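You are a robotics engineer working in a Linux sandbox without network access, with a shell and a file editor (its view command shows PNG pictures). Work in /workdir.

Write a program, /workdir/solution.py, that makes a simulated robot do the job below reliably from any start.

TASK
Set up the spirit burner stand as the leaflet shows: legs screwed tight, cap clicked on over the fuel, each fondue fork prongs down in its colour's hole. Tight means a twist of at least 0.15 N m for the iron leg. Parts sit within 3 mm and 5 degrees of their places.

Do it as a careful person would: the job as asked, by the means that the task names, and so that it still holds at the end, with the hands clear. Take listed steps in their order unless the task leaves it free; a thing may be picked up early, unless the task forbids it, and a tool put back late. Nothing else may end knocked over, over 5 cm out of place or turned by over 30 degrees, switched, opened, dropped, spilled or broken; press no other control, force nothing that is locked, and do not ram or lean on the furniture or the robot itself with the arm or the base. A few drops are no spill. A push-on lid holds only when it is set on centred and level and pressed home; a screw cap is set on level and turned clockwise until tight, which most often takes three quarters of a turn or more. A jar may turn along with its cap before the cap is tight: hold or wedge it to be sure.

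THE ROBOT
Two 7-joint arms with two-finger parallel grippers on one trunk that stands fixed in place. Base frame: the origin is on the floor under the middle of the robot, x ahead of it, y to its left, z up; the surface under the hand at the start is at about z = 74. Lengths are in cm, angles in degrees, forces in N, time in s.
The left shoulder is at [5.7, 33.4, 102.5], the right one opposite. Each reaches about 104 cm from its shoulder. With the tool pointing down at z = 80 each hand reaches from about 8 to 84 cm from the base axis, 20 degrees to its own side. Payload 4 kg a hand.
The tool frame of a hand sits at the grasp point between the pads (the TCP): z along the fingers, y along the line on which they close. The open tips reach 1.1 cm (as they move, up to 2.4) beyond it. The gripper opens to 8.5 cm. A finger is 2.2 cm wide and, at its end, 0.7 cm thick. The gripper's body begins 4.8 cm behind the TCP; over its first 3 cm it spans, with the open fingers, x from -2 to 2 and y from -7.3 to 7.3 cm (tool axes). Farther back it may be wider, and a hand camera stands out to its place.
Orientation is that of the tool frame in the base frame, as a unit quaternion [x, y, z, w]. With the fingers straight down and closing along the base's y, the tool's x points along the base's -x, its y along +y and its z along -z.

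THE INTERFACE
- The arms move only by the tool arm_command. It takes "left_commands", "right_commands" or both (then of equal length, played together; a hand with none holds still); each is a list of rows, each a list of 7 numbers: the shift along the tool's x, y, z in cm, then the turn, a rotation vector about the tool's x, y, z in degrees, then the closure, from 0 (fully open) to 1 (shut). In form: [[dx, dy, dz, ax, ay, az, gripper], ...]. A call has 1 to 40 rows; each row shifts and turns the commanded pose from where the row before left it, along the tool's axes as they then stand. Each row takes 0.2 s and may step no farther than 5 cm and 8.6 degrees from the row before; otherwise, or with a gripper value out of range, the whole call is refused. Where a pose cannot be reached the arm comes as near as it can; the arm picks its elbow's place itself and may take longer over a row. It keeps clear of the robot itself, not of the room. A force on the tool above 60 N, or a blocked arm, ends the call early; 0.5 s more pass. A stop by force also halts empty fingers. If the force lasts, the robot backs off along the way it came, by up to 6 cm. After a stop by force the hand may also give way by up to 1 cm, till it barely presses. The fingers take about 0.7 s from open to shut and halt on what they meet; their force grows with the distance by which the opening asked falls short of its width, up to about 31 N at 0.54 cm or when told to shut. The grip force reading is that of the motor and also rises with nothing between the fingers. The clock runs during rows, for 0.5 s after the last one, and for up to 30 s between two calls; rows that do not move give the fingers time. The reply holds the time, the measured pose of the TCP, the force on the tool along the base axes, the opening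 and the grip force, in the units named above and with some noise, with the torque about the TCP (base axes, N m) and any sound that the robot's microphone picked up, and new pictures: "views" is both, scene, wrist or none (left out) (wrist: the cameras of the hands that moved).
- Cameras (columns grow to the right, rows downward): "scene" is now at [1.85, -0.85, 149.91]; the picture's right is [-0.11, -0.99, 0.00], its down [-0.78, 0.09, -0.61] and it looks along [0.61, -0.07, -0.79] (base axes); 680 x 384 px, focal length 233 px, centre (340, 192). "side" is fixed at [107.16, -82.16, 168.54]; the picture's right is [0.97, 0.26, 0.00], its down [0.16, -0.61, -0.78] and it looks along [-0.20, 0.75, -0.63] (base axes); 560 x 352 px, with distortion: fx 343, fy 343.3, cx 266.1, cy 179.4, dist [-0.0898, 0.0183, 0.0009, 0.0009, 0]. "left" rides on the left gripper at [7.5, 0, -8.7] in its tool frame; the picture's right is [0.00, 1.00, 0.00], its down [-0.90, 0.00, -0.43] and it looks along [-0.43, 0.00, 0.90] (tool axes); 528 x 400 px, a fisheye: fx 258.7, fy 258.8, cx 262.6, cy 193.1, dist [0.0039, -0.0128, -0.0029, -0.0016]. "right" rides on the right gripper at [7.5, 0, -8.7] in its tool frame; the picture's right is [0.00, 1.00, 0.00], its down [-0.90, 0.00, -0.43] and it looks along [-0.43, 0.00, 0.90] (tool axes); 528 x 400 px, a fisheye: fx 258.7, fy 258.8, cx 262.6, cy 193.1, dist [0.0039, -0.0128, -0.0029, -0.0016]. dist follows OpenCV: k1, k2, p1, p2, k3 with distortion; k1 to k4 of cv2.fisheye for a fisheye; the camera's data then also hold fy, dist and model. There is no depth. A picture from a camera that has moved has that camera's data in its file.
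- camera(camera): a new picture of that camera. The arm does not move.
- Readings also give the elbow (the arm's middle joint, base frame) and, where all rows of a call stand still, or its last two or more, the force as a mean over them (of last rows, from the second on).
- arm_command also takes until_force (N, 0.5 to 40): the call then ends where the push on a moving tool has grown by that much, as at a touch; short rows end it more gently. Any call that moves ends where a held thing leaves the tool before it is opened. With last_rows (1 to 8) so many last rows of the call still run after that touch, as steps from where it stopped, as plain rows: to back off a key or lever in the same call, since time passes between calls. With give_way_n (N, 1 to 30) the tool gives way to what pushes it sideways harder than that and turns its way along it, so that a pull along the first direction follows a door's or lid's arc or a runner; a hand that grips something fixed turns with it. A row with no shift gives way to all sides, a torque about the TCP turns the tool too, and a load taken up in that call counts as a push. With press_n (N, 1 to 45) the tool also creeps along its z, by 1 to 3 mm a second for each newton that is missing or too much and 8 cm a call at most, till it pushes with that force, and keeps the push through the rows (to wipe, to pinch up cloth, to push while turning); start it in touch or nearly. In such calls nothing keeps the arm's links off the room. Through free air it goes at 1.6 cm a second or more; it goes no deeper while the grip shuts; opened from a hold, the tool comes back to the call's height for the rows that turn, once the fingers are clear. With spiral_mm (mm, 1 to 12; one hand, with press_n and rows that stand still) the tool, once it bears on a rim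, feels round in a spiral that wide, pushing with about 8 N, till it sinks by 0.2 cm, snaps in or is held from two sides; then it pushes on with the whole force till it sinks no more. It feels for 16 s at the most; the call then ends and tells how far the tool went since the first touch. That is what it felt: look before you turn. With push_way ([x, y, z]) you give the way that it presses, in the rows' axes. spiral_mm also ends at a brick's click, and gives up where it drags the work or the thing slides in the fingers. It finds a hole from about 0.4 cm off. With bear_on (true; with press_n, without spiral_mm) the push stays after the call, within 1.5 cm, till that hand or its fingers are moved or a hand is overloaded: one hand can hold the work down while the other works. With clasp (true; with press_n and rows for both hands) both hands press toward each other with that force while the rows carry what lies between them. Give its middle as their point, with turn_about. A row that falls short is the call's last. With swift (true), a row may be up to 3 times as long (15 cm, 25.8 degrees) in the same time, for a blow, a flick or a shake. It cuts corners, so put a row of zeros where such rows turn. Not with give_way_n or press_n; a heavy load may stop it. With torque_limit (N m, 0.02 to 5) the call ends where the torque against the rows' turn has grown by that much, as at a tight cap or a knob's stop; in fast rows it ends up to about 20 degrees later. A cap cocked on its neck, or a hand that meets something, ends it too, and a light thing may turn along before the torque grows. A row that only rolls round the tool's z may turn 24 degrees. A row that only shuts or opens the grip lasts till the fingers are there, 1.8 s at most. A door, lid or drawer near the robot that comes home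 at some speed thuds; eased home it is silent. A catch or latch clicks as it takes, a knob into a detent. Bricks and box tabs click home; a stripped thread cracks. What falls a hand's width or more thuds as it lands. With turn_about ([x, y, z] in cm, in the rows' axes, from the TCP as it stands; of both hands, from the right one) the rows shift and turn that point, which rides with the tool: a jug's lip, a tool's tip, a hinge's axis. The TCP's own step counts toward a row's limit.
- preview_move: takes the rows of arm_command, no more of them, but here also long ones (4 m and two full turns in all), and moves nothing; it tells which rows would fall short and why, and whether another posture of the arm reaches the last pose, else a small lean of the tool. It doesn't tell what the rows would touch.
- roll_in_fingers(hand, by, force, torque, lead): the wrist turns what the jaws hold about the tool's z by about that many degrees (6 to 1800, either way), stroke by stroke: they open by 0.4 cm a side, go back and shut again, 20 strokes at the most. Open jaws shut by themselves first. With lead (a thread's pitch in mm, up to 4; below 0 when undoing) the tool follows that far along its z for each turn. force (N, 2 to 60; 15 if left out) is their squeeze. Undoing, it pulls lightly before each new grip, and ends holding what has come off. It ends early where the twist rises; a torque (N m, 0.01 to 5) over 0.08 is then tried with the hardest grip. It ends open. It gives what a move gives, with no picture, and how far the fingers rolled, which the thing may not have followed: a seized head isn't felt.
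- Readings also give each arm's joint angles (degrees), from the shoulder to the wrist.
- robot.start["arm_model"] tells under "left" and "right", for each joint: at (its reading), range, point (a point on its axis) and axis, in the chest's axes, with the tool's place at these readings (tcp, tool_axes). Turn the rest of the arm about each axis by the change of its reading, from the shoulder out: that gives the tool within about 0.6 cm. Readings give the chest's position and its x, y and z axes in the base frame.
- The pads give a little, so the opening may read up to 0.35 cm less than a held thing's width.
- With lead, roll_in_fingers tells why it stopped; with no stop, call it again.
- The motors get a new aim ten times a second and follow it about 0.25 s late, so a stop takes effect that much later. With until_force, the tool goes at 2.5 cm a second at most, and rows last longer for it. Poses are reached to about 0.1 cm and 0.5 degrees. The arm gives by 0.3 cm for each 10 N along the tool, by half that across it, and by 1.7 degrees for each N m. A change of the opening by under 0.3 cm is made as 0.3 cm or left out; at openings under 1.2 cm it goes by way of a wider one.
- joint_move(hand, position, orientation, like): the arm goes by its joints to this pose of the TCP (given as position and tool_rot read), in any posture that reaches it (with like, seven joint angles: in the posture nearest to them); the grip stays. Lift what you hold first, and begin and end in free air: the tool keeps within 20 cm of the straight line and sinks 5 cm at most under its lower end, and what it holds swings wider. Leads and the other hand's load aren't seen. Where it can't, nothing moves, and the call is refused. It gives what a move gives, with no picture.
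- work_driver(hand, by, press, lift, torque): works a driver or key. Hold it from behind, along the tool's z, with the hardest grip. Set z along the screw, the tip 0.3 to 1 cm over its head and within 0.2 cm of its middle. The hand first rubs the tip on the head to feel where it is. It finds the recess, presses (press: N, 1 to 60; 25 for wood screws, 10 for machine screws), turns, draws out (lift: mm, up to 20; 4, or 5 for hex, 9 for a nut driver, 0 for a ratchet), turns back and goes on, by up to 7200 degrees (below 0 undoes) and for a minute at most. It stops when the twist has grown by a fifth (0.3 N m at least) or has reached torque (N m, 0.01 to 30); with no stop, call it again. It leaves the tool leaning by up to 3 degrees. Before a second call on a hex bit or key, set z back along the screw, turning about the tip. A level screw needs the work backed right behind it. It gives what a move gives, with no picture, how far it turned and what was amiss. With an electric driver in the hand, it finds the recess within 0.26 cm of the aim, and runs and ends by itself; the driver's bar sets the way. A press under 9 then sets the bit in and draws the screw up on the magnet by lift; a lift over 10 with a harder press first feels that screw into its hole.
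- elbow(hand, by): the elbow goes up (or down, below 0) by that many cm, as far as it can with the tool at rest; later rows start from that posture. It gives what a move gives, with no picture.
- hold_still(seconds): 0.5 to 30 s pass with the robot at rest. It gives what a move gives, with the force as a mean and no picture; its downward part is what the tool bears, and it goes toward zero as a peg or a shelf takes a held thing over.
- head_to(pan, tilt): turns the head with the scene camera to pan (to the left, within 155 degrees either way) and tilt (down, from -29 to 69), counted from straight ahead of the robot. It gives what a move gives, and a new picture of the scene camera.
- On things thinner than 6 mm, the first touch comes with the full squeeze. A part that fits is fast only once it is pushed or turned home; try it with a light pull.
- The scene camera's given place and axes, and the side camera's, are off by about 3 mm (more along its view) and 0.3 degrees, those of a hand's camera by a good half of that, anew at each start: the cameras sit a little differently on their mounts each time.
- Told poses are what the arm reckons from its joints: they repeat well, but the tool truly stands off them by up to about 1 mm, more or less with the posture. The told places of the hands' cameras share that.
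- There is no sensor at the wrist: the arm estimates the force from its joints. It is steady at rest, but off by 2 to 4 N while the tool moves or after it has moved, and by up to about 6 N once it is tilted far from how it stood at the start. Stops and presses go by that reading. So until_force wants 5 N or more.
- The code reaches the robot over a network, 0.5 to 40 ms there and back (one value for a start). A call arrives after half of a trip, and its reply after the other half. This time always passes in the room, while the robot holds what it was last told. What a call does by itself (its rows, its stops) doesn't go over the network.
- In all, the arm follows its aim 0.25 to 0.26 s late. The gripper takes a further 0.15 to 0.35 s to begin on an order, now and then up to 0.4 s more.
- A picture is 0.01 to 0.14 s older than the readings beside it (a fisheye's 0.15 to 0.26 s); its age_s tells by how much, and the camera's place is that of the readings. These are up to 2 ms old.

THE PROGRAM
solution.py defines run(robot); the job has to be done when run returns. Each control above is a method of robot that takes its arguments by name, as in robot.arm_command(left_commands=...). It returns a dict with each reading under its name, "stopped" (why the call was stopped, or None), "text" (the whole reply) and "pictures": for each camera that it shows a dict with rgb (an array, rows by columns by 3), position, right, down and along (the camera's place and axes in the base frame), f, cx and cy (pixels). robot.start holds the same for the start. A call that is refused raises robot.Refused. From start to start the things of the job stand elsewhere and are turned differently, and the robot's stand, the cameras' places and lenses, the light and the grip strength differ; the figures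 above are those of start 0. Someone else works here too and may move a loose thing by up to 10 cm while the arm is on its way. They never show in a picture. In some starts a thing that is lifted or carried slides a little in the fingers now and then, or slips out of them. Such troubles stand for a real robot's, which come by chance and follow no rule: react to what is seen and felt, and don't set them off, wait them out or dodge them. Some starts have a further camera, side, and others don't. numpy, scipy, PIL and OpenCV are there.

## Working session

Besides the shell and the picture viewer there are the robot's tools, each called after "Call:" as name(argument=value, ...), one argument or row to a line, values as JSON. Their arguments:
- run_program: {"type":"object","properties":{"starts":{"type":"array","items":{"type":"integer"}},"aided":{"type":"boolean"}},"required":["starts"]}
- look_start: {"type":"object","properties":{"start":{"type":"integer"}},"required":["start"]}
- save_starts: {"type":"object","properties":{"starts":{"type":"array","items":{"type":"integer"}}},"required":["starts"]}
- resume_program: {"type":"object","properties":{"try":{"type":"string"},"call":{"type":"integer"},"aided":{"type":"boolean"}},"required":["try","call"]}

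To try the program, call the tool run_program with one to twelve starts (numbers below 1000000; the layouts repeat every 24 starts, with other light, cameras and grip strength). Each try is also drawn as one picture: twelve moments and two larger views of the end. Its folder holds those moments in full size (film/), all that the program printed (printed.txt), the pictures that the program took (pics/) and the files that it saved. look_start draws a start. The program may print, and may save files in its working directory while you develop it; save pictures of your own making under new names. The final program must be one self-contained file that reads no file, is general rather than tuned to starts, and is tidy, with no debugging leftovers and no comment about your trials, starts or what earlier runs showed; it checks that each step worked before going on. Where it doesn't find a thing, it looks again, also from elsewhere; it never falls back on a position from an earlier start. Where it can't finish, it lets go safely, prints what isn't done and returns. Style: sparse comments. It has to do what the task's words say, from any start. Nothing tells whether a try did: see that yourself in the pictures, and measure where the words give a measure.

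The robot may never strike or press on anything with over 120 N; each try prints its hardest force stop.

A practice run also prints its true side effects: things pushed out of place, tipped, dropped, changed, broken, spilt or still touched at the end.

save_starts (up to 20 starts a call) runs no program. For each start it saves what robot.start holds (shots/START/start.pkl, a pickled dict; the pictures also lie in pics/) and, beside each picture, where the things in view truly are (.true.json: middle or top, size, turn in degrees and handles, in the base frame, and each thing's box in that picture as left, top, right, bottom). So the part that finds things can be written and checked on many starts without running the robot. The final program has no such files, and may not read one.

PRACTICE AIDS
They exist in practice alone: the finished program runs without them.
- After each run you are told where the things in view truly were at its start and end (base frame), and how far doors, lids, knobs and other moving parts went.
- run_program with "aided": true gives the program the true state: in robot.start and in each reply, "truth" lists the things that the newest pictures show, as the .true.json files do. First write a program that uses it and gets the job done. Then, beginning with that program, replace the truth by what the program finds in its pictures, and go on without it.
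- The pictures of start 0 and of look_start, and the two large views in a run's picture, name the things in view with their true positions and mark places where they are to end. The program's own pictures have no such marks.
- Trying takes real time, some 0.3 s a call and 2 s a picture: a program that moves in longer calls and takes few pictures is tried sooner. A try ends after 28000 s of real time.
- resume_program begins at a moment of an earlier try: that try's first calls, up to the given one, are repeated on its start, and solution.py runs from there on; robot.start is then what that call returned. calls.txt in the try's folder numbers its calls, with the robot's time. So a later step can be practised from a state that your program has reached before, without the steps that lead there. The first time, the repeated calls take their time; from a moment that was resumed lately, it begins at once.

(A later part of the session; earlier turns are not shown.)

```bash
cd /workdir && cat src/e_parts.py
```

```text
BLUISH, REDDISH, ORANGE = vec(-1, 0, 1), vec(1, -1.25, 0), vec(1, -0.5, -1)
TINTS = {"red": vec(0.6, -1, 0), "yellow": vec(0.3, 0.4, -1), "green": vec(-1, 1, 0), "blue": vec(-1, 0, 1)}


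def lying(p, yaw):
    return Pose(p, turn(UP, yaw) @ turn(Y, 90))


def pinch(point, yaw, tilt, width, floor):
    """The tool pose whose fingers close over the point and reach down to the floor height."""
    lean = np.sin(np.radians(tilt))
    tips = at_height(point, floor + 1.1 * abs(lean)) + 0.9 * lean * heading(yaw)
    return Pose(tips, tool_axes(yaw, tilt)).back(finger_tip(width))


def lying_grasps(point, yaw, width, depth, fine):
    """Grasps across a part whose top points to yaw; the fine ones lean so that it can be stood up."""
    return [(pinch(point, yaw + 180 * side, tilt * (2 * side - 1), width, point[2] - depth), abs(tilt - 40 * fine) / 30)
            for tilt in ((45, 35, 25) if fine else range(-45, 46, 15)) for side in (0, 1)]


class Hold:
    """Grips, in a part's frame, on a place of this width; the fingers open to gape around it."""

    def __init__(self, pose, width, gape, grasps):
        self.width, self.gape = width, gape
        self.grips = [pose.inverse() @ tool for tool, _ in grasps]
        self.costs = np.array([cost for _, cost in grasps])


class Thing:
    """Something on the table. Its origin is the middle of its foot; symmetry is a turn that leaves it the same."""
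    solids, looks, symmetry = (), (), 360
    pivot, slant, slack = vec(0, 0, 0), 8, vec(0.8, 0.8, 0, 0, 0, 6)

    def __init__(self, name):
        self.name, self.pose, self.home = name, None, None
        self.sure, self.upset = False, False
        self.hints, self.refuted, self.spoilt = [], [], []
        self.skin = np.concatenate([solid.skin() for solid in self.solids])
        self.middle = (self.skin.min(0) + self.skin.max(0)) / 2
        self.radius = norm(self.skin - self.middle).max()

    @property
    def centre(self):
        return self.pose @ self.middle

    def look_for(self, pose):
        return min(self.looks, key=lambda look: abs(look.stance.z[2] - pose.z[2]))

    def alike(self, a, b):
        """Whether two roughly found poses agree."""
        look = self.look_for(a)
        pivot, level = look.stance.inverse() @ look.pivot, look.stance.R[0]
        turned = wrap(bearing(a.R @ level) - bearing(b.R @ level), look.period)
        return norm(a @ pivot - b @ pivot) < 3 and abs(turned) < 20 and abs(a.z[2] - b.z[2]) < 0.5

    def is_at(self, pose):
        return self.pose is not None and self.alike(pose, self.pose)

    def turned_right(self, pose, view):
        return pose

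    def nearest(self, pose):
        """The same place, unrolled if it lies, else turned as near to the known pose as the symmetry allows."""
        if abs(pose.z[2]) < 0.7:
            return Pose(pose.p, turn(UP, bearing(pose.z)) @ turn(Y, between(pose.z, UP)))
        if self.pose.z[2] * np.sign(pose.z[2]) < 0.7:
            return pose
        return pose @ flat([0, 0, 0], self.symmetry * round((pose.inverse() @ self.pose).yaw / self.symmetry))

    def holds(self, pose, fine):
        """A fine hold is one that serves to fit the part, any other only to move it."""
        pose = self.levelled(pose)
        return [Hold(pose, self.width, self.gape, self.grasps(pose, fine))]

    def levelled(self, pose):
        return pose.about(pose @ self.pivot, align(pose.z, pose.z * (UP if abs(pose.z[2]) > 0.7 else [1, 1, 0])))


class Board(Thing):
    """Its origin lies under the burner's seat, its x points to the fork block."""
    plate = Solid([-9.93, -9.45, 0], [17.45, 9.45, 2], bevel=0.15)
    block = Solid([12.5, -8.2, 2], [16.5, 8.2, 7])
    seat = drum(3.05, 2, 2.7)
    studs = 6.4 * heading(vec(90, 210, 330)) + 2 * UP
    solids = (plate, block, seat, *(drum(0.235, 2, 2.8, stud[:2]) for stud in studs))
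    holes = {colour: vec(14.5, 4 * i - 6, 7.05) for i, colour in enumerate(TINTS)}
    width, gape, play, pivot = 6.1, 8.4, 2.0, vec(5, 0, 2)
    discs = [patch(colour, around(0.8, 7, 6, hole[:2])) for colour, hole in holes.items()]
    border = [patch("cork", lattice([-9.1, -5, 0, 5], [-8.6, 8.6], [2])),
              patch("wood", np.r_[lattice([-9, -4, 1, 6], [-11.8, 11.8], [1]), lattice([-12.3], [-8, 0, 8], [1])])]
    looks = [Look([patch("cork", np.r_[around(4.5, 2), around(8.3, 2, 20)])], discs[2:] + border, turn=5, step=1.0),
             Look(discs[:1], discs[1:] + 3 * border[:1] + border[1:], pivot=holes["red"], turn=6)]

    def outline(self, eye):
        low = [self.plate.outline(eye, DARK, 1.0), self.seat.outline(eye, (DARK, BLUISH)),
               wall(circle(2.58, 2.7, (DARK, BLUISH), count=48, inward=True), 0.7, eye),
               *(stud.outline(eye, (BRIGHT, BLUISH)) for stud in self.solids[3:])]
        discs = [circle(1.35, 7.05, TINTS[colour], hole[:2], 24) for colour, hole in self.holes.items()]
        holes = [circle(0.47, 7.05, DARK, hole[:2], 12) for hole in self.holes.values()]
        return np.concatenate([unhidden(np.concatenate(low), eye, [self.block]), *discs, *holes])

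    def grasps(self, pose, fine):
        return [(pinch(pose.p, yaw, tilt, self.width, pose.p[2] + 2.1), abs(tilt) / 30)
                for yaw in range(0, 360, 15) for tilt in (0, 12, -12, 24, -24, 36, -36)]


class Leaflet(Thing):
    """Its origin is the middle of the sheet's lower edge, its x points to the reader."""
    lean = turn(Y, -30)
    sheet, foot = Solid([-0.2, -21, 0], [0.15, 21, 30.5], R=lean), Solid([-19.3, -21, 0], [0, 21, 0.3])
    solids = (sheet, foot, Solid([-19.3, -21, 0], [-7, 21, 12]))
    pivot, slack = vec(-5, 0, 0), vec(2, 2, 0.5, 0.5, 0.5, 6)
    across, high, deep = np.linspace(-18, 18, 7), np.linspace(3, 27, 6), np.linspace(-17, -4, 5)
    looks = [Look([], [rim(lattice([0], across, [0]), lean @ UP), rim(lattice([0], across, [30.5]) @ lean.T, lean @ -UP),
                       rim(lattice([0], [21], high) @ lean.T, -Y), rim(lattice([0], [-21], high) @ lean.T, Y),
                       patch("grey", lattice([0], across, [2, 5, 10]) @ lean.T)], turn=8, step=2.0),
             Look([], [rim(lattice([-19.3], across, [0]), X), rim(lattice(deep, [21], [0]), -Y), rim(lattice(deep, [-21], [0]), Y),
                       rim(lattice(deep, [21], [0]), -Y, 14), rim(lattice(deep, [-21], [0]), Y, 14), patch("card", [-19, 0, 0], -X),
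                       *(patch("ground", lattice(np.linspace(-18, 6, 7), [side], [0])) for side in (-24, 24))], turn=8, step=2.0)]

    def outline(self, eye):
        return np.r_[self.sheet.outline(eye, (BRIGHT, BLUISH), 1.5), unhidden(self.foot.outline(eye, (DARK, BLUISH), 1), eye, [self.sheet])]


class Rest(Thing):
    solids = (Solid([-8.5, -8.5, 0], [8.5, 8.5, 1.55]),)
    looks = [Look([patch("pine", np.r_[around(3, 0.6, 8), around(6, 0.6)])],
                  [patch("pine", lattice([-7, -3.5, 0, 3.5, 7], [-8, -4.2, 0, 4.2, 8], [0.6])),
                   patch("wood", np.r_[lattice([-10, 10], [-8, -4.2, 0, 4.2, 8], [0.3]),
                                       lattice([-8, -4, 0, 4, 8], [-10, 10], [0.3])])], period=90, step=1.0)]


class Part(Thing):
    """A thing to be fitted. Steady and sliding say how far it may shift and turn between the fingers."""
    symmetry, play, tolerance = 0.1, 1.6, 0.4
    steady, sliding = vec(0.015, 0.05, 0.1, 0.2, 0.15, 0.2), vec(0.15, 0.1, 0.8, 0.5, 8, 0.5)

    def laid(self, spot):
        """The poses in which it may be put down at a spot on the table."""
        return self.stood(spot)

    def stood(self, spot):
        return [flat(spot, yaw) for yaw in range(0, 360, 30)]

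    def dropped(self):
        self.sure = False

    def trued(self, pose, view, pads):
        return pose

    def places(self, goal):
        return [goal @ flat([0, 0, 0], yaw) for yaw in range(0, 360, max(15, self.symmetry))]


class Round(Part):
    """A drum. If it falls over, it is righted by quarter turns."""
    grip_floor, slant = 0.3, 30

    @property
    def height(self):
        return 2 * self.middle[2]

    @property
    def looks(self):
        """Upright and, once it has been dropped, as a blob on its side or on its head."""
        looks = [self.upright]
        for stance in (lying([0, 0, TABLE + self.width / 2], 0), Pose([0, 0, TABLE + self.height], DOWN)) * self.upset:
            inside, outside = (stance.inverse() @ (stance @ self.middle + around(radius, 0)) for radius in (0.9, 4.4))
            looks.append(Look([patch(self.paint, inside), patch("ground", outside)], stance=stance, pivot=self.middle))
        return looks

    def outline(self, eye):
        """The drum, with what shows on the face that is toward the eye."""
        body, z = self.solids[0], np.clip(eye[2], 0, self.height)
        rim = circle(body.half[0], z, self.tones, count=54)
        face = [rim[facing(rim, eye) > 0], *self.marks(eye)] if abs(eye[2] - z) > 0.15 * norm(eye) else []
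        return np.concatenate([body.outline(eye, self.tones), *face])

    def fills(self, pose, painted):
        """Whether it is upright or its paint shows within its outline."""
        pixels = painted.view.project(pose @ (0.3 * self.middle + 0.7 * self.skin))
        seen = painted.view.sees(pixels)
        return pose.z[2] > 0.7 or painted.shown(self.paint, pixels) @ seen > 0.4 * seen.sum()

    def dropped(self):
        self.sure, self.upset, self.pose = False, True, flat(at_height(self.centre, TABLE))
        self.hints = [self.pose]

    def laid(self, spot):
        if self.pose.z[2] > 0.7:
            return self.stood(spot)
        rolls = range(0, 360, 30) if self.pose.z[2] < -0.7 else [0]
        return [lying(spot + self.width / 2 * UP, yaw) @ flat([0, 0, 0], roll) for yaw in range(0, 360, 30) for roll in rolls]

    def holds(self, pose, fine):
        """On its side it can also be moved by its faces."""
        if fine or abs(pose.z[2]) > 0.7:
            return super().holds(pose, fine)
        pose = self.levelled(pose)
        middle, yaw = pose @ self.middle, bearing(pose.z)
        grasps = [(pinch(middle, yaw + side, tilt, self.height, middle[2] - 1.2), 1 + abs(tilt) / 30)
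                  for tilt in range(-45, 46, 15) for side in (90, -90)]
        return [*super().holds(pose, fine), Hold(pose, self.height, self.height + 2.2, grasps)]

    def grasps(self, pose, fine):
        if pose.z[2] < -0.7:
            return [(pinch(pose.p, pose.yaw + yaw, tilt, self.width, pose.p[2] - self.height + 0.3), 0)
                    for yaw in range(0, 360, 30) for tilt in (45, -45)]
        if pose.z[2] < 0.7:
            return lying_grasps(pose @ (1.7 * UP), bearing(pose.z), self.width, 1.4, fine)
        tilts = (0, 12, -12) if fine else (0, 12, -12, 24, -24, 36, -36, 45, -45)
        floor = pose.p[2] + (self.grip_floor if fine else 0.3)
        return [(pinch(pose.p, yaw, tilt, self.width, floor), abs(tilt) / (8 if fine else 30))
                for yaw in range(0, 360, 15) for tilt in tilts]


class Cup(Round):
    solids, paint, tones = (drum(2.5, 0, 2.35),), "copper", (REDDISH, BRIGHT, DARK)
    width, gape, grip_floor, pivot = 4.9, 7.2, 0.95, 2 * UP
    upright = Look([patch("copper", np.r_[around(2, 2.4), around(1, 2.4, 6)]), patch("ground", around(4.3, 1.2, 16))])

    def marks(self, eye):
        return [circle(2.16, 2.35, self.tones, count=48)] if eye[2] > 0 else []


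class Tin(Round):
    solids, paint, tones = (drum(2.05, 0, 2.8),), "steel", (BLUISH, BRIGHT, DARK)
    width, gape, grip_floor, pivot = 4.1, 6.4, 1.5, 2.8 * UP
    upright = Look([patch("gel", np.r_[around(1.4, 2.8), around(0.6, 2.8, 4)]), patch("ground", around(4, 2, 16))])
    gel = circle(1.85, 2.8, BLUISH, count=84)

    def marks(self, eye):
        return [self.gel] if eye[2] > 0 else []

    def outline(self, eye):
        """Its wall mirrors the table, so the gel alone serves where it shows well."""
        return self.gel if eye[2] - self.height > 0.6 * norm(eye[:2]) else super().outline(eye)


class Cap(Round):
    solids, paint, tones = (drum(2.85, 0, 2.2),), "steel", (BLUISH, BRIGHT, DARK)
    width, gape, pivot = 5.7, 7.8, 2.2 * UP
    upright = Look([patch("grey", around(2.3, 2.2, 16)), patch("hole", around(0.25, 2.2, 3)), patch("ground", around(4.4, 1.4, 16))])

    def marks(self, eye):
        if eye[2] < 0:
            return [circle(2.55, 0, self.tones, count=48)]
        return [wall(circle(0.755, 2.2, self.tones, count=24, inward=True), 0.27, eye)]


class Ring(Part):
    solids = (drum(7.8, 0, 0.82), drum(5.6, 0.82, 1.5))
    width, gape, symmetry = 4.05, 6.2, 120
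    steady, sliding = vec(0.05, 0.1, 0.1, 1.5, 0.5, 0.5), vec(0.3, 0.15, 0.5, 6, 6, 3)
    holes = Board.studs - 1.18 * UP
    looks = [Look([patch("iron", np.r_[around(7.2, 1, 24), around(4.5, 1, 16)]), patch("ground", around(2.3, 0.5)),
                   patch("ground", around(9, 0.5, 24))], step=1.0)]

    def outline(self, eye):
        found = [self.solids[0].outline(eye, (DARK, BLUISH), 0.5),
                 wall(circle(3.75, 0.82, (DARK, BLUISH), count=48, inward=True), 0.82, eye)]
        for hole in self.holes:
            rim, slope = circle(0.42, 0.82, (DARK, BLUISH), hole[:2], 20, True), (eye - hole) / (eye - hole)[2]
            found.append(wall(rim, 0.82, eye)[np.abs(rim[:, 6:8] @ slope[:2]) >= slope[:2] @ slope[:2]])
        return np.concatenate(found)

    def turned_right(self, pose, view):
        """The pose turned so that its holes lie where they show."""
        pixels = [view.project(pose @ around(radius, 0.6, 360)) for radius in (6.4, 5.75, 7.1)]
        hole, inner, outer = (view.sample(view.rgb, ring) for ring in pixels)
        odd = np.minimum(norm(hole - inner), norm(hole - outer)) * np.all([view.sees(ring) for ring in pixels], 0)
        odd = np.sqrt(ndimage.gaussian_filter1d(odd, 2, mode="wrap")).reshape(3, 120).sum(0)
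        return pose @ flat([0, 0, 0], wrap(np.argmax(odd) - 90, 120))

    def grasps(self, pose, fine):
        """Across the flat, with one of the holes under the camera."""
        found = []
        for hole, side, off, tilt in itertools.product((90, 210, 330), (1, -1), (60, 45, 75, 30), (0, 12, -12, 24, -24)):
            way = pose.yaw + hole + side * off
            tool = pinch(pose.p + 5.78 * heading(way), way + 90 * side, tilt, self.width, pose.p[2] + 0.12)
            found.append((tool, abs(tilt) / (8 if fine else 30) + abs(off - 60) / 40))
        return found


class Pot(Part):
    """Its x points along the handle."""
    solids = (drum(6.42, 0, 6.2), Solid([6, -1.2, 3.7], [13.4, 1.2, 6.8]))
    width, gape, symmetry, pivot = 0.55, 3.4, 360, 6 * UP
    steady, sliding = vec(0.05, 0.1, 0.1, 2, 0.5, 1), vec(0.3, 0.15, 0.6, 6, 8, 4)
    looks = [Look([patch("orange", around(6.17, 6.2, 24)), patch("cream", np.r_[around(5, 6.2), around(2.5, 6.2, 6)]),
                   patch("orange", around(6.3, 4, 24), around(1, -0.25, 24))],
                  [patch("orange", lattice([9, 10, 11, 12, 12.8], [-0.6, 0.6], [5.4]))], turn=8, step=0.8)]

    def outline(self, eye):
        root, end = vec(7.5, 0, 4.83), vec(12.8, 0, 5.5)
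        aside = unit(np.cross(end - root, eye - root))
        handle = np.concatenate([segment(root + 0.98 * out, end + 1.19 * out, out, ORANGE, 0.3) for out in (aside, -aside)])
        rim = circle(6.4, 6.18, ORANGE, count=90)
        return np.r_[circle(5.92, 6.18, vec(-0.6, 0.5, 0.5), count=90), unhidden(handle, eye, self.solids[:1]),
                     rim[(facing(rim, eye) < -0.05) & (rim[:, 0] < 6)]]

    def grasps(self, pose, fine):
        """On the rim, best with the handle in the camera's sight."""
        found = []
        for way, side, tilt in itertools.product(range(60, 301, 15), (1, -1), (0, 12, -12, 24, -24)):
            tool = pinch(pose @ (6.15 * heading(way)), pose.yaw + way + 90 * side, tilt, self.width, pose.p[2] + 3.8)
            found.append((tool, abs(tilt) / (10 if fine else 30) + (0 if 50 < side * wrap(way) < 125 else 1.5)))
        return found


class Leg(Part):
    solids = (drum(1.24, 0, 1.2), drum(0.56, 1.2, 5), drum(1.25, 5, 6.85), drum(0.7, 6.85, 8.5), drum(0.3, 8.5, 9.4))
    shape = Lathe((1.24, 0), (1.24, 0.95), (0.555, 1.57), (0.555, 4.98), (1.05, 4.98), (1.24, 5.2), (1.24, 6.6),
                  (1.0, 6.85), (0.555, 6.85), (0.7, 8.48), (0.31, 8.48), (0.31, 9.18), (0.1, 9.4))
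    width, gape, collar, pivot, slant = 2.48, 4.8, 5.95, 4.7 * UP, 30
    looks = [Look([patch("brass", around(0.6, collar, 4))],
                  [patch("iron", lattice([0], [-0.7, 0, 0.7], [0.6])), patch("iron", lattice([0], [0], [2, 3, 4.1, 8])),
                   patch("ground", np.r_[lattice([0], [-2, 2], [2.6, 3.8, 9]), lattice([0], [0], [-1.8, 10.8])])],
                  lying([0, 0, TABLE + 1.25], 0), (0, 0, collar)),
             Look([patch("brass", around(1, 6.4, 8)), patch("iron", around(0.8, 0.8, 6)),
                   patch("iron", lattice([0], [0], [2, 3, 4, 8, 8.7])), patch("ground", around(3.2, 0, 12))])]
    glint = Look([patch("brass", np.r_[around(1, 0), around(0.5, 0, 6)])], stance=flat([0, 0, TABLE + 4]), step=0.4)

    def outline(self, eye):
        edges, behind = self.shape.outline(eye, DARK)
        brass, on_brass = (np.abs(z - 5.92) < 0.95 for z in (edges[:, 2], behind))
        edges[brass, 9:] = np.tile([0.2, 0, -1], 3)
        return edges[(behind < 0) | on_brass & ~brass]

    def spun(self, pose):
        return pose.about(pose @ (self.collar * UP), turn(UP, 180))

    def laid(self, spot):
        return [lying(spot + 1.25 * UP - 5 * heading(yaw), yaw) @ flat([0, 0, 0], roll)
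                for yaw in range(0, 360, 30) for roll in (0, 24, -24)]

    def holds(self, pose, fine):
        """A lying leg can also be taken by its stem, with the hand leaning across it."""
        if fine or pose.z[2] > 0.7:
            return super().holds(pose, fine)
        pose = self.levelled(pose)
        stem, grasps = pose @ (3.3 * UP), []
        for roll, tilt, side in itertools.product((0, 14, -14, 21, -21, 27, -27, 31, -31), (0, 18, -18), (0, 180)):
            R = turn(pose.z, roll) @ tool_axes(bearing(pose.z) + side, tilt)
            beyond = (1.1 - np.abs(R[2, :2]) @ [1.1, 1.8]) / -R[2, 2]
            if beyond > -0.05:
                grasps.append((Pose(stem, R).back(finger_tip(1.1) - beyond), 1 + (roll / 15) ** 2 + abs(tilt) / 9))
        return [*super().holds(pose, fine), Hold(pose, 1.1, 2.1, grasps)]

    def grasps(self, pose, fine):
        collar = pose @ (self.collar * UP)
        if pose.z[2] > 0.7:
            return [(Pose(collar, tool_axes(yaw, tilt)).back(1.4), abs(tilt) / 30)
                    for yaw in range(0, 360, 15) for tilt in ((0,) if fine else (0, 15, -15, 30, -30, 45, -45))]
        return lying_grasps(collar, bearing(pose.z), self.width, 1.1, fine)


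class Fork(Part):
    """Its origin is between the points of the prongs, its z runs to the handle."""
    handle = Solid([-0.55, -0.55, 13], [0.55, 0.55, 22], bevel=0.1)
    solids = (handle, Solid([-0.2, -0.4, 0], [0.2, 0.4, 13]))
    width, gape, play, tolerance = 1.1, 3.0, 1.1, 2.5
    pivot, sliding = 17.5 * UP, vec(0.06, 0.1, 0.8, 0.5, 0.5, 0.5)

    def __init__(self, colour):
        super().__init__(colour + " fork")
        self.colour = colour
        self.looks = [Look([patch(colour, [0, 0, 17.5])],
                           [patch(colour, lattice([0], [0], np.linspace(13.4, 21.6, 9))),
                            patch("ground", np.r_[lattice([0], [-1.5, 1.5], [14, 17.5, 21]), lattice([0], [0], [23.2])])],
                           lying([0, 0, TABLE + 0.55], 0), self.pivot, 180, 6, 0.5)]

    def outline(self, eye):
        shaft = unhidden(wire(2.8 * UP, 12.6 * UP, 0.42, eye), eye, [self.handle])
        handle = self.handle.outline(eye, TINTS[self.colour], 0.25)
        ends = handle[np.abs(handle[:, 5]) < 0.5]
        return np.r_[handle, ends, ends, shaft]

    def spun(self, pose, degrees=180):
        return pose.about(pose @ self.pivot, turn(pose.R[:, 0], degrees))

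    def shaft(self, pose, view):
        """How plainly a shaft shows at about its place."""
        trials = [self.spun(pose, off) for off in range(-6, 7)]
        return max(np.median(edge_profiles(view, wire(3 * UP, 12 * UP, 0.42, trial.inverse() @ view.pose.p),
                                           trial, 2)[3], 0).max() for trial in trials)

    def turned_right(self, pose, view):
        """The lying pose or its reverse: as the fork is known to point or, if it is not, as its shaft shows."""
        known = self.sure and not self.stands
        return max((pose, self.spun(pose)), key=lambda trial: trial.z @ self.pose.z if known else self.shaft(trial, view))

    def in_view(self, pose, view):
        return view.sees(view.project(pose @ [[0, 0, -0.3], [0, 0, 2.3]])).all()

    def is_reversed(self, pose, view):
        return self.in_view(pose, view) and self.prongs(pose, view)[1] + 3 * self.shaft(pose, view) < 0.5

    def prongs(self, pose, view):
        """The point, in the fork's frame, between the points of the prongs as they show, and how plainly they do."""
        ys, zs = np.arange(-30, 31) * 0.025, np.arange(-120, 220) * 0.05
        pixels = view.project(pose @ lattice([0], ys, zs)).reshape(len(ys), len(zs), 2)
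        strip = ndimage.gaussian_filter(view.sample(view.rgb, pixels), (1, 1.5, 0))

        def contrast(odd, colour):
            return np.tanh(10 * np.maximum(odd, 0) / (colour.mean(2) + 25)) * view.sees(pixels)[24:37]

        def line(at):
            left, middle, right = (strip[24 + at + k:37 + at + k] for k in (-9, 0, 9))
            return contrast(np.minimum(norm(middle - left), norm(middle - right)) - norm(left - right) / 3, middle)

        def mean(shown, first, last):
            return np.mean([np.roll(shown, -k, 1) for k in range(first, last)], 0)

        pair, gap = (np.sqrt(line(-12) * line(12)) + line(-12) + line(12)) / 3, strip[24:37]
        ends = mean(pair, -2, 10) - mean(pair, -14, -2) + mean(pair, 34, 46) - mean(pair, 49, 61)
        crotch = contrast(norm(mean(gap, 43, 46) - mean(gap, 47, 50)) / 4, gap)
        score = mean(pair, -2, 46) + 0.3 * ends + 0.2 * crotch
        likely = score - 0.8 * np.tanh((zs / 1.5) ** 2)
        near = np.exp(30 * (likely - likely.max()))
        i, j = ndimage.center_of_mass(near * (near > 0.1))
        return vec(0, ys[24] + 0.025 * i, zs[0] + 0.05 * j), score[round(i), round(j)]

    def trued(self, pose, view, pads):
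        """The pose swung about the pads so that the prongs lie where they show."""
        seen, plain = self.prongs(pose, view)
        if plain < 0.6 or not self.in_view(pose, view):
            return pose
        eye, arm = view.pose.p, pose.p - pads.p
        ray = unit(pose @ seen - eye)
        nearest = eye + ray * (ray @ (pads.p - eye)) - pads.p
        return pose.about(pads.p, align(arm, nearest + ray * np.sqrt(max(arm @ arm - nearest @ nearest, 0))))

    @property
    def stands(self):
        return self.pose.z[2] > 0.7

    @property
    def slant(self):
        return 45 if self.stands else 8

    def laid(self, spot):
        return [lying(spot + 0.55 * UP - 13 * heading(yaw), yaw) for yaw in range(0, 360, 30)]

    def stood(self, spot):
        return []

    def grasps(self, pose, fine):
        """A fine one leans toward the prongs, so that they stay in the camera's sight."""
        point, yaw = pose @ (15.8 * UP), bearing(pose.z)
        if fine:
            floor = max(point[2] - 1.1, TABLE + 0.1)
            return [(pinch(point, yaw, -tilt, self.width, floor), abs(tilt - 45) / 15) for tilt in (50, 45, 40)]
        return [(pinch(point, yaw + side, tilt, self.width, point[2] - 0.42), abs(tilt) / 30)
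                for tilt in range(-45, 46, 15) for side in (0, 180)]


class World:
    def __init__(self):
        self.board, self.leaflet, self.rest = Board("board"), Leaflet("leaflet"), Rest("fork rest")
        self.cup, self.tin, self.cap = Cup("burner cup"), Tin("fuel tin"), Cap("burner cap")
        self.legs = [Leg(f"leg {number}") for number in (1, 2, 3)]
        self.ring, self.pot = Ring("pot ring"), Pot("caquelon")
        self.forks = [Fork(colour) for colour in Board.holes]
        self.parts = [self.cup, self.tin, self.cap, *self.legs, self.ring, self.pot, *self.forks]
        self.things = [self.board, self.leaflet, self.rest, *self.parts]
        self.low, self.high = vec(14, -90), vec(112, 90)
        self.cluttered = []

    def known(self, skip=()):
        return [thing for thing in self.things if thing.pose is not None and thing not in skip]

    def put(self, thing, pose):
        """Sets a thing's pose; the fitted parts go along with the board."""
        thing.pose = pose
        if thing.home is not None:
            thing.home = self.board.pose.inverse() @ pose
        for part in self.parts:
            if thing is self.board and part.home is not None:
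                part.pose = pose @ part.home

    def on_table(self, points, margin):
        """Whether each set of points lies that far within the table's edges."""
        return ((points[..., :2] > self.low + margin) & (points[..., :2] < self.high - margin)).all((-1, -2))

    def room(self, points, radii, skip=(), most=4.0):
        """The gap between each set of spheres and the things, up to most."""
        shape = points.shape[:-1]
        points, radii = points.reshape(-1, 3), np.broadcast_to(radii, shape).ravel()
        gap = np.full(len(points), most)
        low = np.flatnonzero(points[:, 2] - radii < TABLE + 28 + most)
        points, radii = points[low], radii[low]
        if self.leaflet.pose is None and self.leaflet not in skip:
            # Until it is found, the leaflet may stand anywhere.
            gap[low] = np.minimum(most, points[:, 2] - radii - TABLE - self.leaflet.skin[:, 2].max())
        for thing in self.known(skip):
            near = np.flatnonzero(((points - thing.centre) ** 2).sum(1) < (thing.radius + radii + most) ** 2)
            for solid in set(thing.solids) - set(skip) if len(near) else ():
                gap[low[near]] = np.minimum(gap[low[near]], solid.distance(thing.pose, points[near]) - radii[near])
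        return gap.reshape(shape).min(-1)

    def in_sight(self, points, eye, skip=()):
        seen = np.ones(len(points), bool)
        for thing in self.known([self.rest, *skip]):
            for solid in thing.solids:
                seen &= ~solid.crossing(thing.pose, points, eye)[0]
        return seen
```

```bash
cd /workdir && cat src/h_sight.py src/j_finder.py
```

```text
BALL = unit(box_edges([-1, -1, -1], [1, 1, 1], 3))
WIDE, NARROW = (20, 12, 7, 4, 2.5), (6, 3.5, 2.5, 2)
ASLANT = vec(0, 0, 0.7, 6, 6, 0)
PLAIN = 0.55


def best_of(fits):
    return max(fits, key=lambda fit: fit.score * min(1, fit.count / 90))


def at_level(thing, pose, eye, height):
    """The pose moved along the line of sight till the thing's pivot is at this height."""
    sight = eye - pose @ thing.pivot
    return pose + sight * (height - eye[2] + sight[2]) / sight[2]


class Sight:
    """Keeps the world's poses in line with the pictures."""

    def __init__(self, world, arms=()):
        self.world, self.arms = world, arms

    def painted(self, view, skip=()):
        """The view's paints, with the arms and the things not skipped blanked out."""
        view = copy.copy(view)
        view.free = view.free.copy()
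        for arm in self.arms:
            if view.tool is None or norm(arm.pose.p - view.tool.p) > 5:
                for *centre, radius in arm.spheres():
                    if (centre - view.pose.p) @ view.pose.z > radius + 3:
                        view.hide(centre + radius * BALL, 1)
        for thing in self.world.known(skip):
            self.blank(view, thing)
        points = lattice(np.arange(28, 92, 1.5), np.arange(-57, 58, 1.5), [TABLE])
        points = points[self.world.room(points[:, None], 0.0, [self.world.leaflet]) > 1]
        pixels = view.project(points)
        near = view.sees(pixels) & (norm(points - view.pose.p) < 1.6 * (view.pose.p[2] - TABLE))
        colours = view.sample(view.rgb, pixels)[near]
        return Painted(view, np.median(colours if len(colours) > 20 else view.rgb[view.free > 0], 0))

    def blank(self, view, thing):
        world = self.world
        for solid in {world.board: [Board.block], world.leaflet: [Leaflet.sheet, Leaflet.foot], world.rest: []}.get(thing, thing.solids):
            points = thing.pose @ solid.skin()
            points = points[unit(points - view.pose.p) @ view.pose.z > 0.25]
            if len(points) > 2:
                view.hide(points, 0)

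    def matches(self, thing, painted, low, high, count, least):
        view, found = painted.view, [match for look in thing.looks for match in painted.search(look, low, high, count)]
        poses = [level for score, pose in sorted(found, key=lambda match: -match[0]) if score > least
                 for level in self.levels(thing, thing.turned_right(pose, view), view.pose.p)]
        twins = [other for other in self.world.known([thing]) if type(other) is type(thing) is Leg]
        return [pose for pose in poses if not any(leg.is_at(pose) for leg in twins)]

    def levels(self, thing, pose, eye):
        """A pose found as if on the table, raised along the line of sight where it may lie on something."""
        for base in (self.world.board, self.world.rest):
            if base.pose is not None and isinstance(thing, Part):
                plate = base.solids[0]
                raised = at_level(thing, pose, eye, (pose @ thing.pivot)[2] + 2 * plate.half[2])
                overlap = [(plate.half - np.abs((base.pose @ plate.frame).inverse() @ level @ thing.skin))[:, :2].min(1).max()
                           for level in (pose, raised)]
                if max(overlap) > 0:
                    return [raised] if min(overlap) > 2 else [pose, raised]
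        return [pose]

    def find_table(self, view):
        """Bounds the table top by the stretch in which most is wood, along x and along y."""
        world, painted = self.world, self.painted(view)
        xs, ys = (np.arange(world.low[i], world.high[i]) for i in (0, 1))
        wood = view.sample(painted.map("wood"), view.project(lattice(xs, ys, [TABLE]))).reshape(len(ys), len(xs))
        for i, places, share in ((0, xs, wood[np.abs(ys) < 45].mean(0)), (1, ys, wood[:, np.abs(xs - 60) < 30].mean(1))):
            total = np.cumsum(share - 0.3)
            last = np.argmax(total - np.minimum.accumulate(total))
            world.low[i], world.high[i] = places[np.argmin(total[:last + 1])], places[last]

    def leaflet_in(self, view):
        """How plainly the leaflet shows, by its paints and its edges together, and where."""
        world, leaflet = self.world, self.world.leaflet
        painted = self.painted(view, world.things)

        def rated(start):
            fit = self.fit(leaflet, [view], start, leaflet.slack, WIDE[1:])
            paints = max(painted.agreement(look.patches, fit.pose.p[None], fit.pose.R[None])[0] for look in leaflet.looks)
            return fit.score * paints, flat(at_height(fit.pose.p, TABLE), fit.pose.yaw)

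        found = [rated(leaflet.pose)] if leaflet.pose else []
        if not found or found[0][0] < PLAIN:
            found += [rated(pose) for look in leaflet.looks for _, pose in painted.search(look, world.low, world.high + 5 * X[:2], 6)]
        return max(found, key=lambda pair: pair[0])

    def survey(self, view, wanted=None, least=0.55):
        """Looks for the loose things in a wide view; those that are not where they were become unsure."""
        world = self.world
        order = [world.board, world.pot, world.ring, world.rest, *world.forks, world.cup, world.cap, world.tin, *world.legs]
        loose = [thing for thing in order if thing.home is None and thing in (wanted or order)]
        painted = self.painted(view, loose)
        for thing in sorted(loose, key=lambda thing: not thing.sure):
            if thing.pose is not None and painted.near(thing.look_for(thing.pose), thing.pose) > 0.42:
                self.blank(painted.view, thing)
                continue
            high = np.minimum(world.high - 2, [100, 90])
            poses = [pose for pose in self.matches(thing, painted, world.low + 2, high, 4, least)
                     if not any(thing.alike(pose, other) for other in thing.refuted)]
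            if thing.sure:
                thing.sure, thing.hints = False, poses[:2]
            elif poses:
                world.put(thing, poses[0])
                self.blank(painted.view, thing)

    def fit(self, thing, views, pose, slack, reaches, frame=None, skip=()):
        return Fit(views, thing.outline, pose, slack, reaches, frame or Pose(pose @ thing.pivot),
                   lambda points, eye: self.world.in_sight(points, eye, [thing, *skip]),
                   0.7 if isinstance(thing, Fork) and not slack[2] else 0.2)

    def refined(self, thing, view, pose, slack, reaches):
        fit = self.fit(thing, [view], pose, slack, reaches)
        known = thing.sure and thing.is_at(fit.pose)
        pose = thing.turned_right(fit.pose, view) if isinstance(thing, Ring) and not known else fit.pose
        fit = self.fit(thing, [view], pose, slack, NARROW)
        fit.score *= self.world.on_table(fit.pose @ thing.pivot[None], 2)
        return fit

    def gap(self, part, pose):
        return self.world.room((pose @ part.skin)[None], 0.0, [part])[0]

    def askew(self, part, view, pose):
        """Poses in which a part may lie aslant on something beside this one."""
        if self.gap(part, pose) > 1.5:
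            return []
        point = pose @ part.pivot
        ray = (view.pose.p - point) / (view.pose.p - point)[2]
        return [pose.about(point, turn(heading(way), tilt)) + ray * rise
                for way, tilt in ((0, 0), *((way, 14) for way in range(0, 360, 60))) for rise in (-1, 0, 1)]

    def tumbled(self, leg, view, reach):
        """Poses in which a leg may lean on something, going by the brass and iron that show."""
        painted = self.painted(view, [leg, *(part for part in self.world.parts if isinstance(part, (Round, Ring)))])
        look, middle, eye, found = Leg.looks[0], leg.centre[:2], view.pose.p, []
        for _, spot in painted.search(Leg.glint, middle - reach, middle + reach):
            ray = unit(spot.p - eye)
            level = unit(np.cross(ray, UP + 0.01))
            sides = np.array([turn(ray, degrees) @ level for degrees in range(0, 360, 6)])
            for slope, height in itertools.product(heading(np.arange(-60, 61, 12)), TABLE + np.arange(1.5, 9)):
                axes = slope[0] * np.cross(ray, sides) + slope[1] * ray
                R = np.stack([np.cross(sides, axes), sides, axes], -1)
                feet = eye + ray * (height - eye[2]) / ray[2] - Leg.collar * axes
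                score = painted.agreement(look.keys + look.patches, feet, R)
                found.append((score.max(), Pose(feet[np.argmax(score)], R[np.argmax(score)])))
        return [pose for score, pose in sorted(found, key=lambda match: -match[0])[:20] if score > 0.4]

    def lying_on(self, part, view, best, guess, reach):
        """The fit of a part that rests aslant on something, if that is plainly better than the best level one."""
        places = [best.pose] if best.score > 0.5 else [guess] if part.is_at(guess) else [guess, part.pose]
        starts = [start for place in places for start in self.askew(part, view, place)]
        starts += self.tumbled(part, view, reach) if isinstance(part, Leg) else []
        fits = [self.refined(part, view, pose, part.slack + ASLANT, WIDE[1:]) for pose in starts]
        fits = [fit for fit in fits if fit.score > 0.65 and fit.matched > 1.2 * best.matched
                and (fit.pose @ part.skin)[:, 2].min() > TABLE - 0.4]
        return max(fits, key=lambda fit: fit.matched, default=best)

    def flattened(self, part, view, best):
        """The level fit in place of a slanting one, unless it is plainly worse."""
        pose, eye = part.levelled(part.nearest(best.pose)), view.pose.p
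        if between(pose.z, best.pose.z) < 0.5:
            return best
        best = self.refined(part, view, part.nearest(best.pose), part.slack, NARROW)
        pose = at_level(part, pose, eye, (part.look_for(pose).stance @ part.pivot)[2])
        level = best_of([self.refined(part, view, start, part.slack, WIDE[1:]) for start in self.levels(part, pose, eye)])
        return level if level.matched > 0.86 * best.matched else best

    def traced(self, part, view, reach):
        """The best fit of a round part in any stance, sought by its edges."""
        painted, eye, found = self.painted(view, [part]), view.pose.p, []
        tiles, steps = np.arange(2.5 - reach, reach, 5), np.arange(-2.4, 2.5, 0.3)
        shifts = lattice(steps, steps, [0])
        for look, spot in itertools.product(part.looks, part.centre * [1, 1, 0] + lattice(tiles, tiles, [0])):
            for yaw in range(0, 360, 15) if abs(look.stance.z[2]) < 0.7 else [0]:
                for pose in self.levels(part, flat(spot, yaw) @ (look.stance + -look.pivot * [1, 1, 0]), eye):
                    edges = moved(part.outline(pose.inverse() @ eye)[::3], pose)
                    merits = (painted.view.contrast(edges, shifts) - 0.4).sum(1)
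                    found.append((merits.max(), pose + shifts[np.argmax(merits)]))
        starts = [pose for _, pose in sorted(found, key=lambda match: -match[0])[:16]]
        starts += [pose.about(pose @ part.middle, turn(UP, 180)) for pose in starts if abs(pose.z[2]) < 0.7]
        fits = [self.refined(part, view, pose, part.slack, WIDE[2:]) for pose in starts]
        return max(fits, key=lambda fit: (part.fills(fit.pose, painted), fit.merit))

    def leaning(self, fork, view):
        """The best fit of a fork that leans on the rim of its hole."""
        rim = Pose(self.world.board.pose @ Board.holes[fork.colour])
        upright = Pose(rim.p - 5 * UP, align(fork.pose.z, UP) @ fork.pose.R)
        starts = [upright.about(rim.p, turn(np.cross(UP, way), 4)) + 0.25 * way for way in heading(np.arange(0, 360, 45))]
        return best_of([self.fit(fork, [view], start, [0.08, 0.08, 0.05, 3, 3, 8], WIDE[1:], rim) for start in starts])

    def nearby(self, thing, view, reach):
        """The best fit at the known place or, failing that, within reach of it."""
        slack = thing.slack + ASLANT / 2 * (between(thing.pose.z, thing.levelled(thing.pose).z) > 2)
        best = self.refined(thing, view, thing.pose, slack, NARROW if thing.sure else WIDE)
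        starts = [thing.pose]
        if best.score < (0.7 if thing.sure else 0.9) and reach and not thing.upset:
            middle = (thing.pose @ thing.pivot)[:2]
            starts = self.matches(thing, self.painted(view, [thing]), middle - reach, middle + reach, 1, 0.3)[:4] or starts
            best = best_of([best, *(self.refined(thing, view, pose, thing.slack, WIDE) for pose in starts)])
        if (best.score < 0.7 or thing.upset) and reach and isinstance(thing, Round):
            other = self.traced(thing, view, 5 if thing.sure and best.score > 0.7 else reach)
            best = other if other.merit > best.merit + 15 * thing.sure else best
        if best.score < 0.8 and reach and isinstance(thing, Leg) and best.pose.z[2] < 0.7:
            best = best_of([best, self.refined(thing, view, thing.spun(best.pose), thing.slack, WIDE[1:])])
        if best.score < 0.5 and not thing.sure:
            best = best_of([best, *(self.refined(thing, view, thing.pose + shift, thing.slack, WIDE[1:])
                                    for shift in 1.2 * heading(np.arange(0, 360, 60)))])
        if not reach or not isinstance(thing, Part):
            return best
        if best.score < 0.7 or isinstance(thing, Leg) and self.gap(thing, best.pose) < -0.5:
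            best = self.lying_on(thing, view, best, starts[0], reach)
        best = self.flattened(thing, view, best)
        if isinstance(thing, Fork) and (best.pose @ thing.pivot)[2] < TABLE + 1:
            # It shows larger if it lies on a rest that has been overlooked.
            raised = self.refined(thing, view, at_level(thing, best.pose, view.pose.p, TABLE + 2.1), thing.slack, WIDE[1:])
            best = raised if raised.score > best.score + 0.06 else best
        return best

    def locate(self, thing, view, reach=13):
        """Finds a thing near its known place in a hand's view; tells whether it did."""
        fit = self.leaning(thing, view) if isinstance(thing, Fork) and thing.stands else self.nearby(thing, view, reach)
        fitted = [leg for leg in self.world.legs if leg.home and leg is not thing and isinstance(thing, Leg)]
        if thing.upset and reach and (fit.score < 0.6 or not thing.fills(fit.pose, self.painted(view, [thing]))):
            return False
        if fit.score < 0.5 or fit.count < 45 or any(leg.is_at(fit.pose) for leg in fitted):
            return False
        self.world.put(thing, thing.nearest(fit.pose))
        thing.sure = True
        return True


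class Finder:
    """Moves the head and the hands so as to see things."""

    def __init__(self, link, world, arms, sight, chooser):
        self.link, self.world, self.arms, self.sight, self.chooser = link, world, arms, sight, chooser

    def head_view(self, pan=0, tilt=52):
        for arm in self.arms:
            arm.park()
        self.link.call("head_to", pan=pan, tilt=tilt)
        return View(self.link.call("camera", camera="scene")["pictures"]["scene"])

    def view_from(self, arm, joints):
        arm.other.park()
        if arm.opening < 8.45:
            arm.grip(8.5)
        arm.travel(joints)
        return arm.look()

    def inspect(self, thing, looks=2, reach=13):
        """Looks at the thing's place from close by; tells whether it is there."""
        used = []
        for _ in range(looks):
            arm, joints = self.chooser.viewpoint(thing, used)
            if arm is None:
                break
            view = self.view_from(arm, joints)
            used.append(view.pose.p)
            if self.sight.locate(thing, view, reach):
                return True
        return False

    def wide_views(self):
        """Views of the table, first by the head and then by the hands."""
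        for pan, tilt in ((0, 52), (25, 48), (-25, 48)):
            yield self.head_view(pan, tilt)
        for x, y in ((50, 42), (78, 38), (78, 0), (52, 0), (50, -42), (78, -38)):
            tools = [aimed_at(vec(x, y, TABLE), 42, yaw, tilt) for yaw in range(0, 360, 30) for tilt in (-25, -5, 15)]
            arm, joints = self.chooser.best_posture(tools, [between(tool.R @ MOUNT.z, -UP) / 15 for tool in tools])
            if arm is not None:
                yield self.view_from(arm, joints)

    def confirm(self, thing):
        """Checks the thing's supposed places one after the other."""
        guesses = ([thing.pose] if thing.pose is not None else []) + thing.hints
        thing.hints = []
        for guess in guesses:
            self.world.put(thing, guess)
            if self.inspect(thing):
                return True
            thing.refuted.append(guess)
        thing.pose = None
        return False

    def seek(self, thing):
        """Looks all over the table for a thing; tells whether it is found."""
        for least in (0.55, 0.4):
            thing.refuted = []
            for view in self.wide_views():
                self.sight.survey(view, [thing], least)
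                if self.confirm(thing):
                    return True
        return False

    def find(self, thing):
        if not (thing.sure or self.confirm(thing) or self.seek(thing)):
            raise Failed(f"the {thing.name} is nowhere to be seen")

    def find_leaflet(self):
        """Looks with the hands too unless the head sees it plainly; takes the sighting that the views bear out best."""
        leaflet, views, found = self.world.leaflet, [], []
        for view in self.wide_views():
            views.append(view)
            found.append(self.sight.leaflet_in(view))
            if found[-1][0] > PLAIN and view.tool is None:
                break
        scores = [score * self.sight.fit(leaflet, views, pose, leaflet.slack, NARROW).score for score, pose in found]
        leaflet.pose = found[np.argmax(scores)][1]

    def refresh(self):
        """Looks over the table, closely at whatever is not where it was, and everywhere for what is missing."""
        view = self.head_view()
        score, pose = self.sight.leaflet_in(view)
        if score > PLAIN:
            self.world.leaflet.pose = pose
        self.sight.survey(view)
        unsure = [thing for thing in self.world.known([self.world.leaflet, self.world.rest]) if not thing.sure]
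        for thing in sorted(unsure, key=lambda thing: thing.centre[1]):
            self.confirm(thing)
        for thing in [self.world.board, *self.world.parts]:
            if thing.pose is None:
                self.seek(thing)
```

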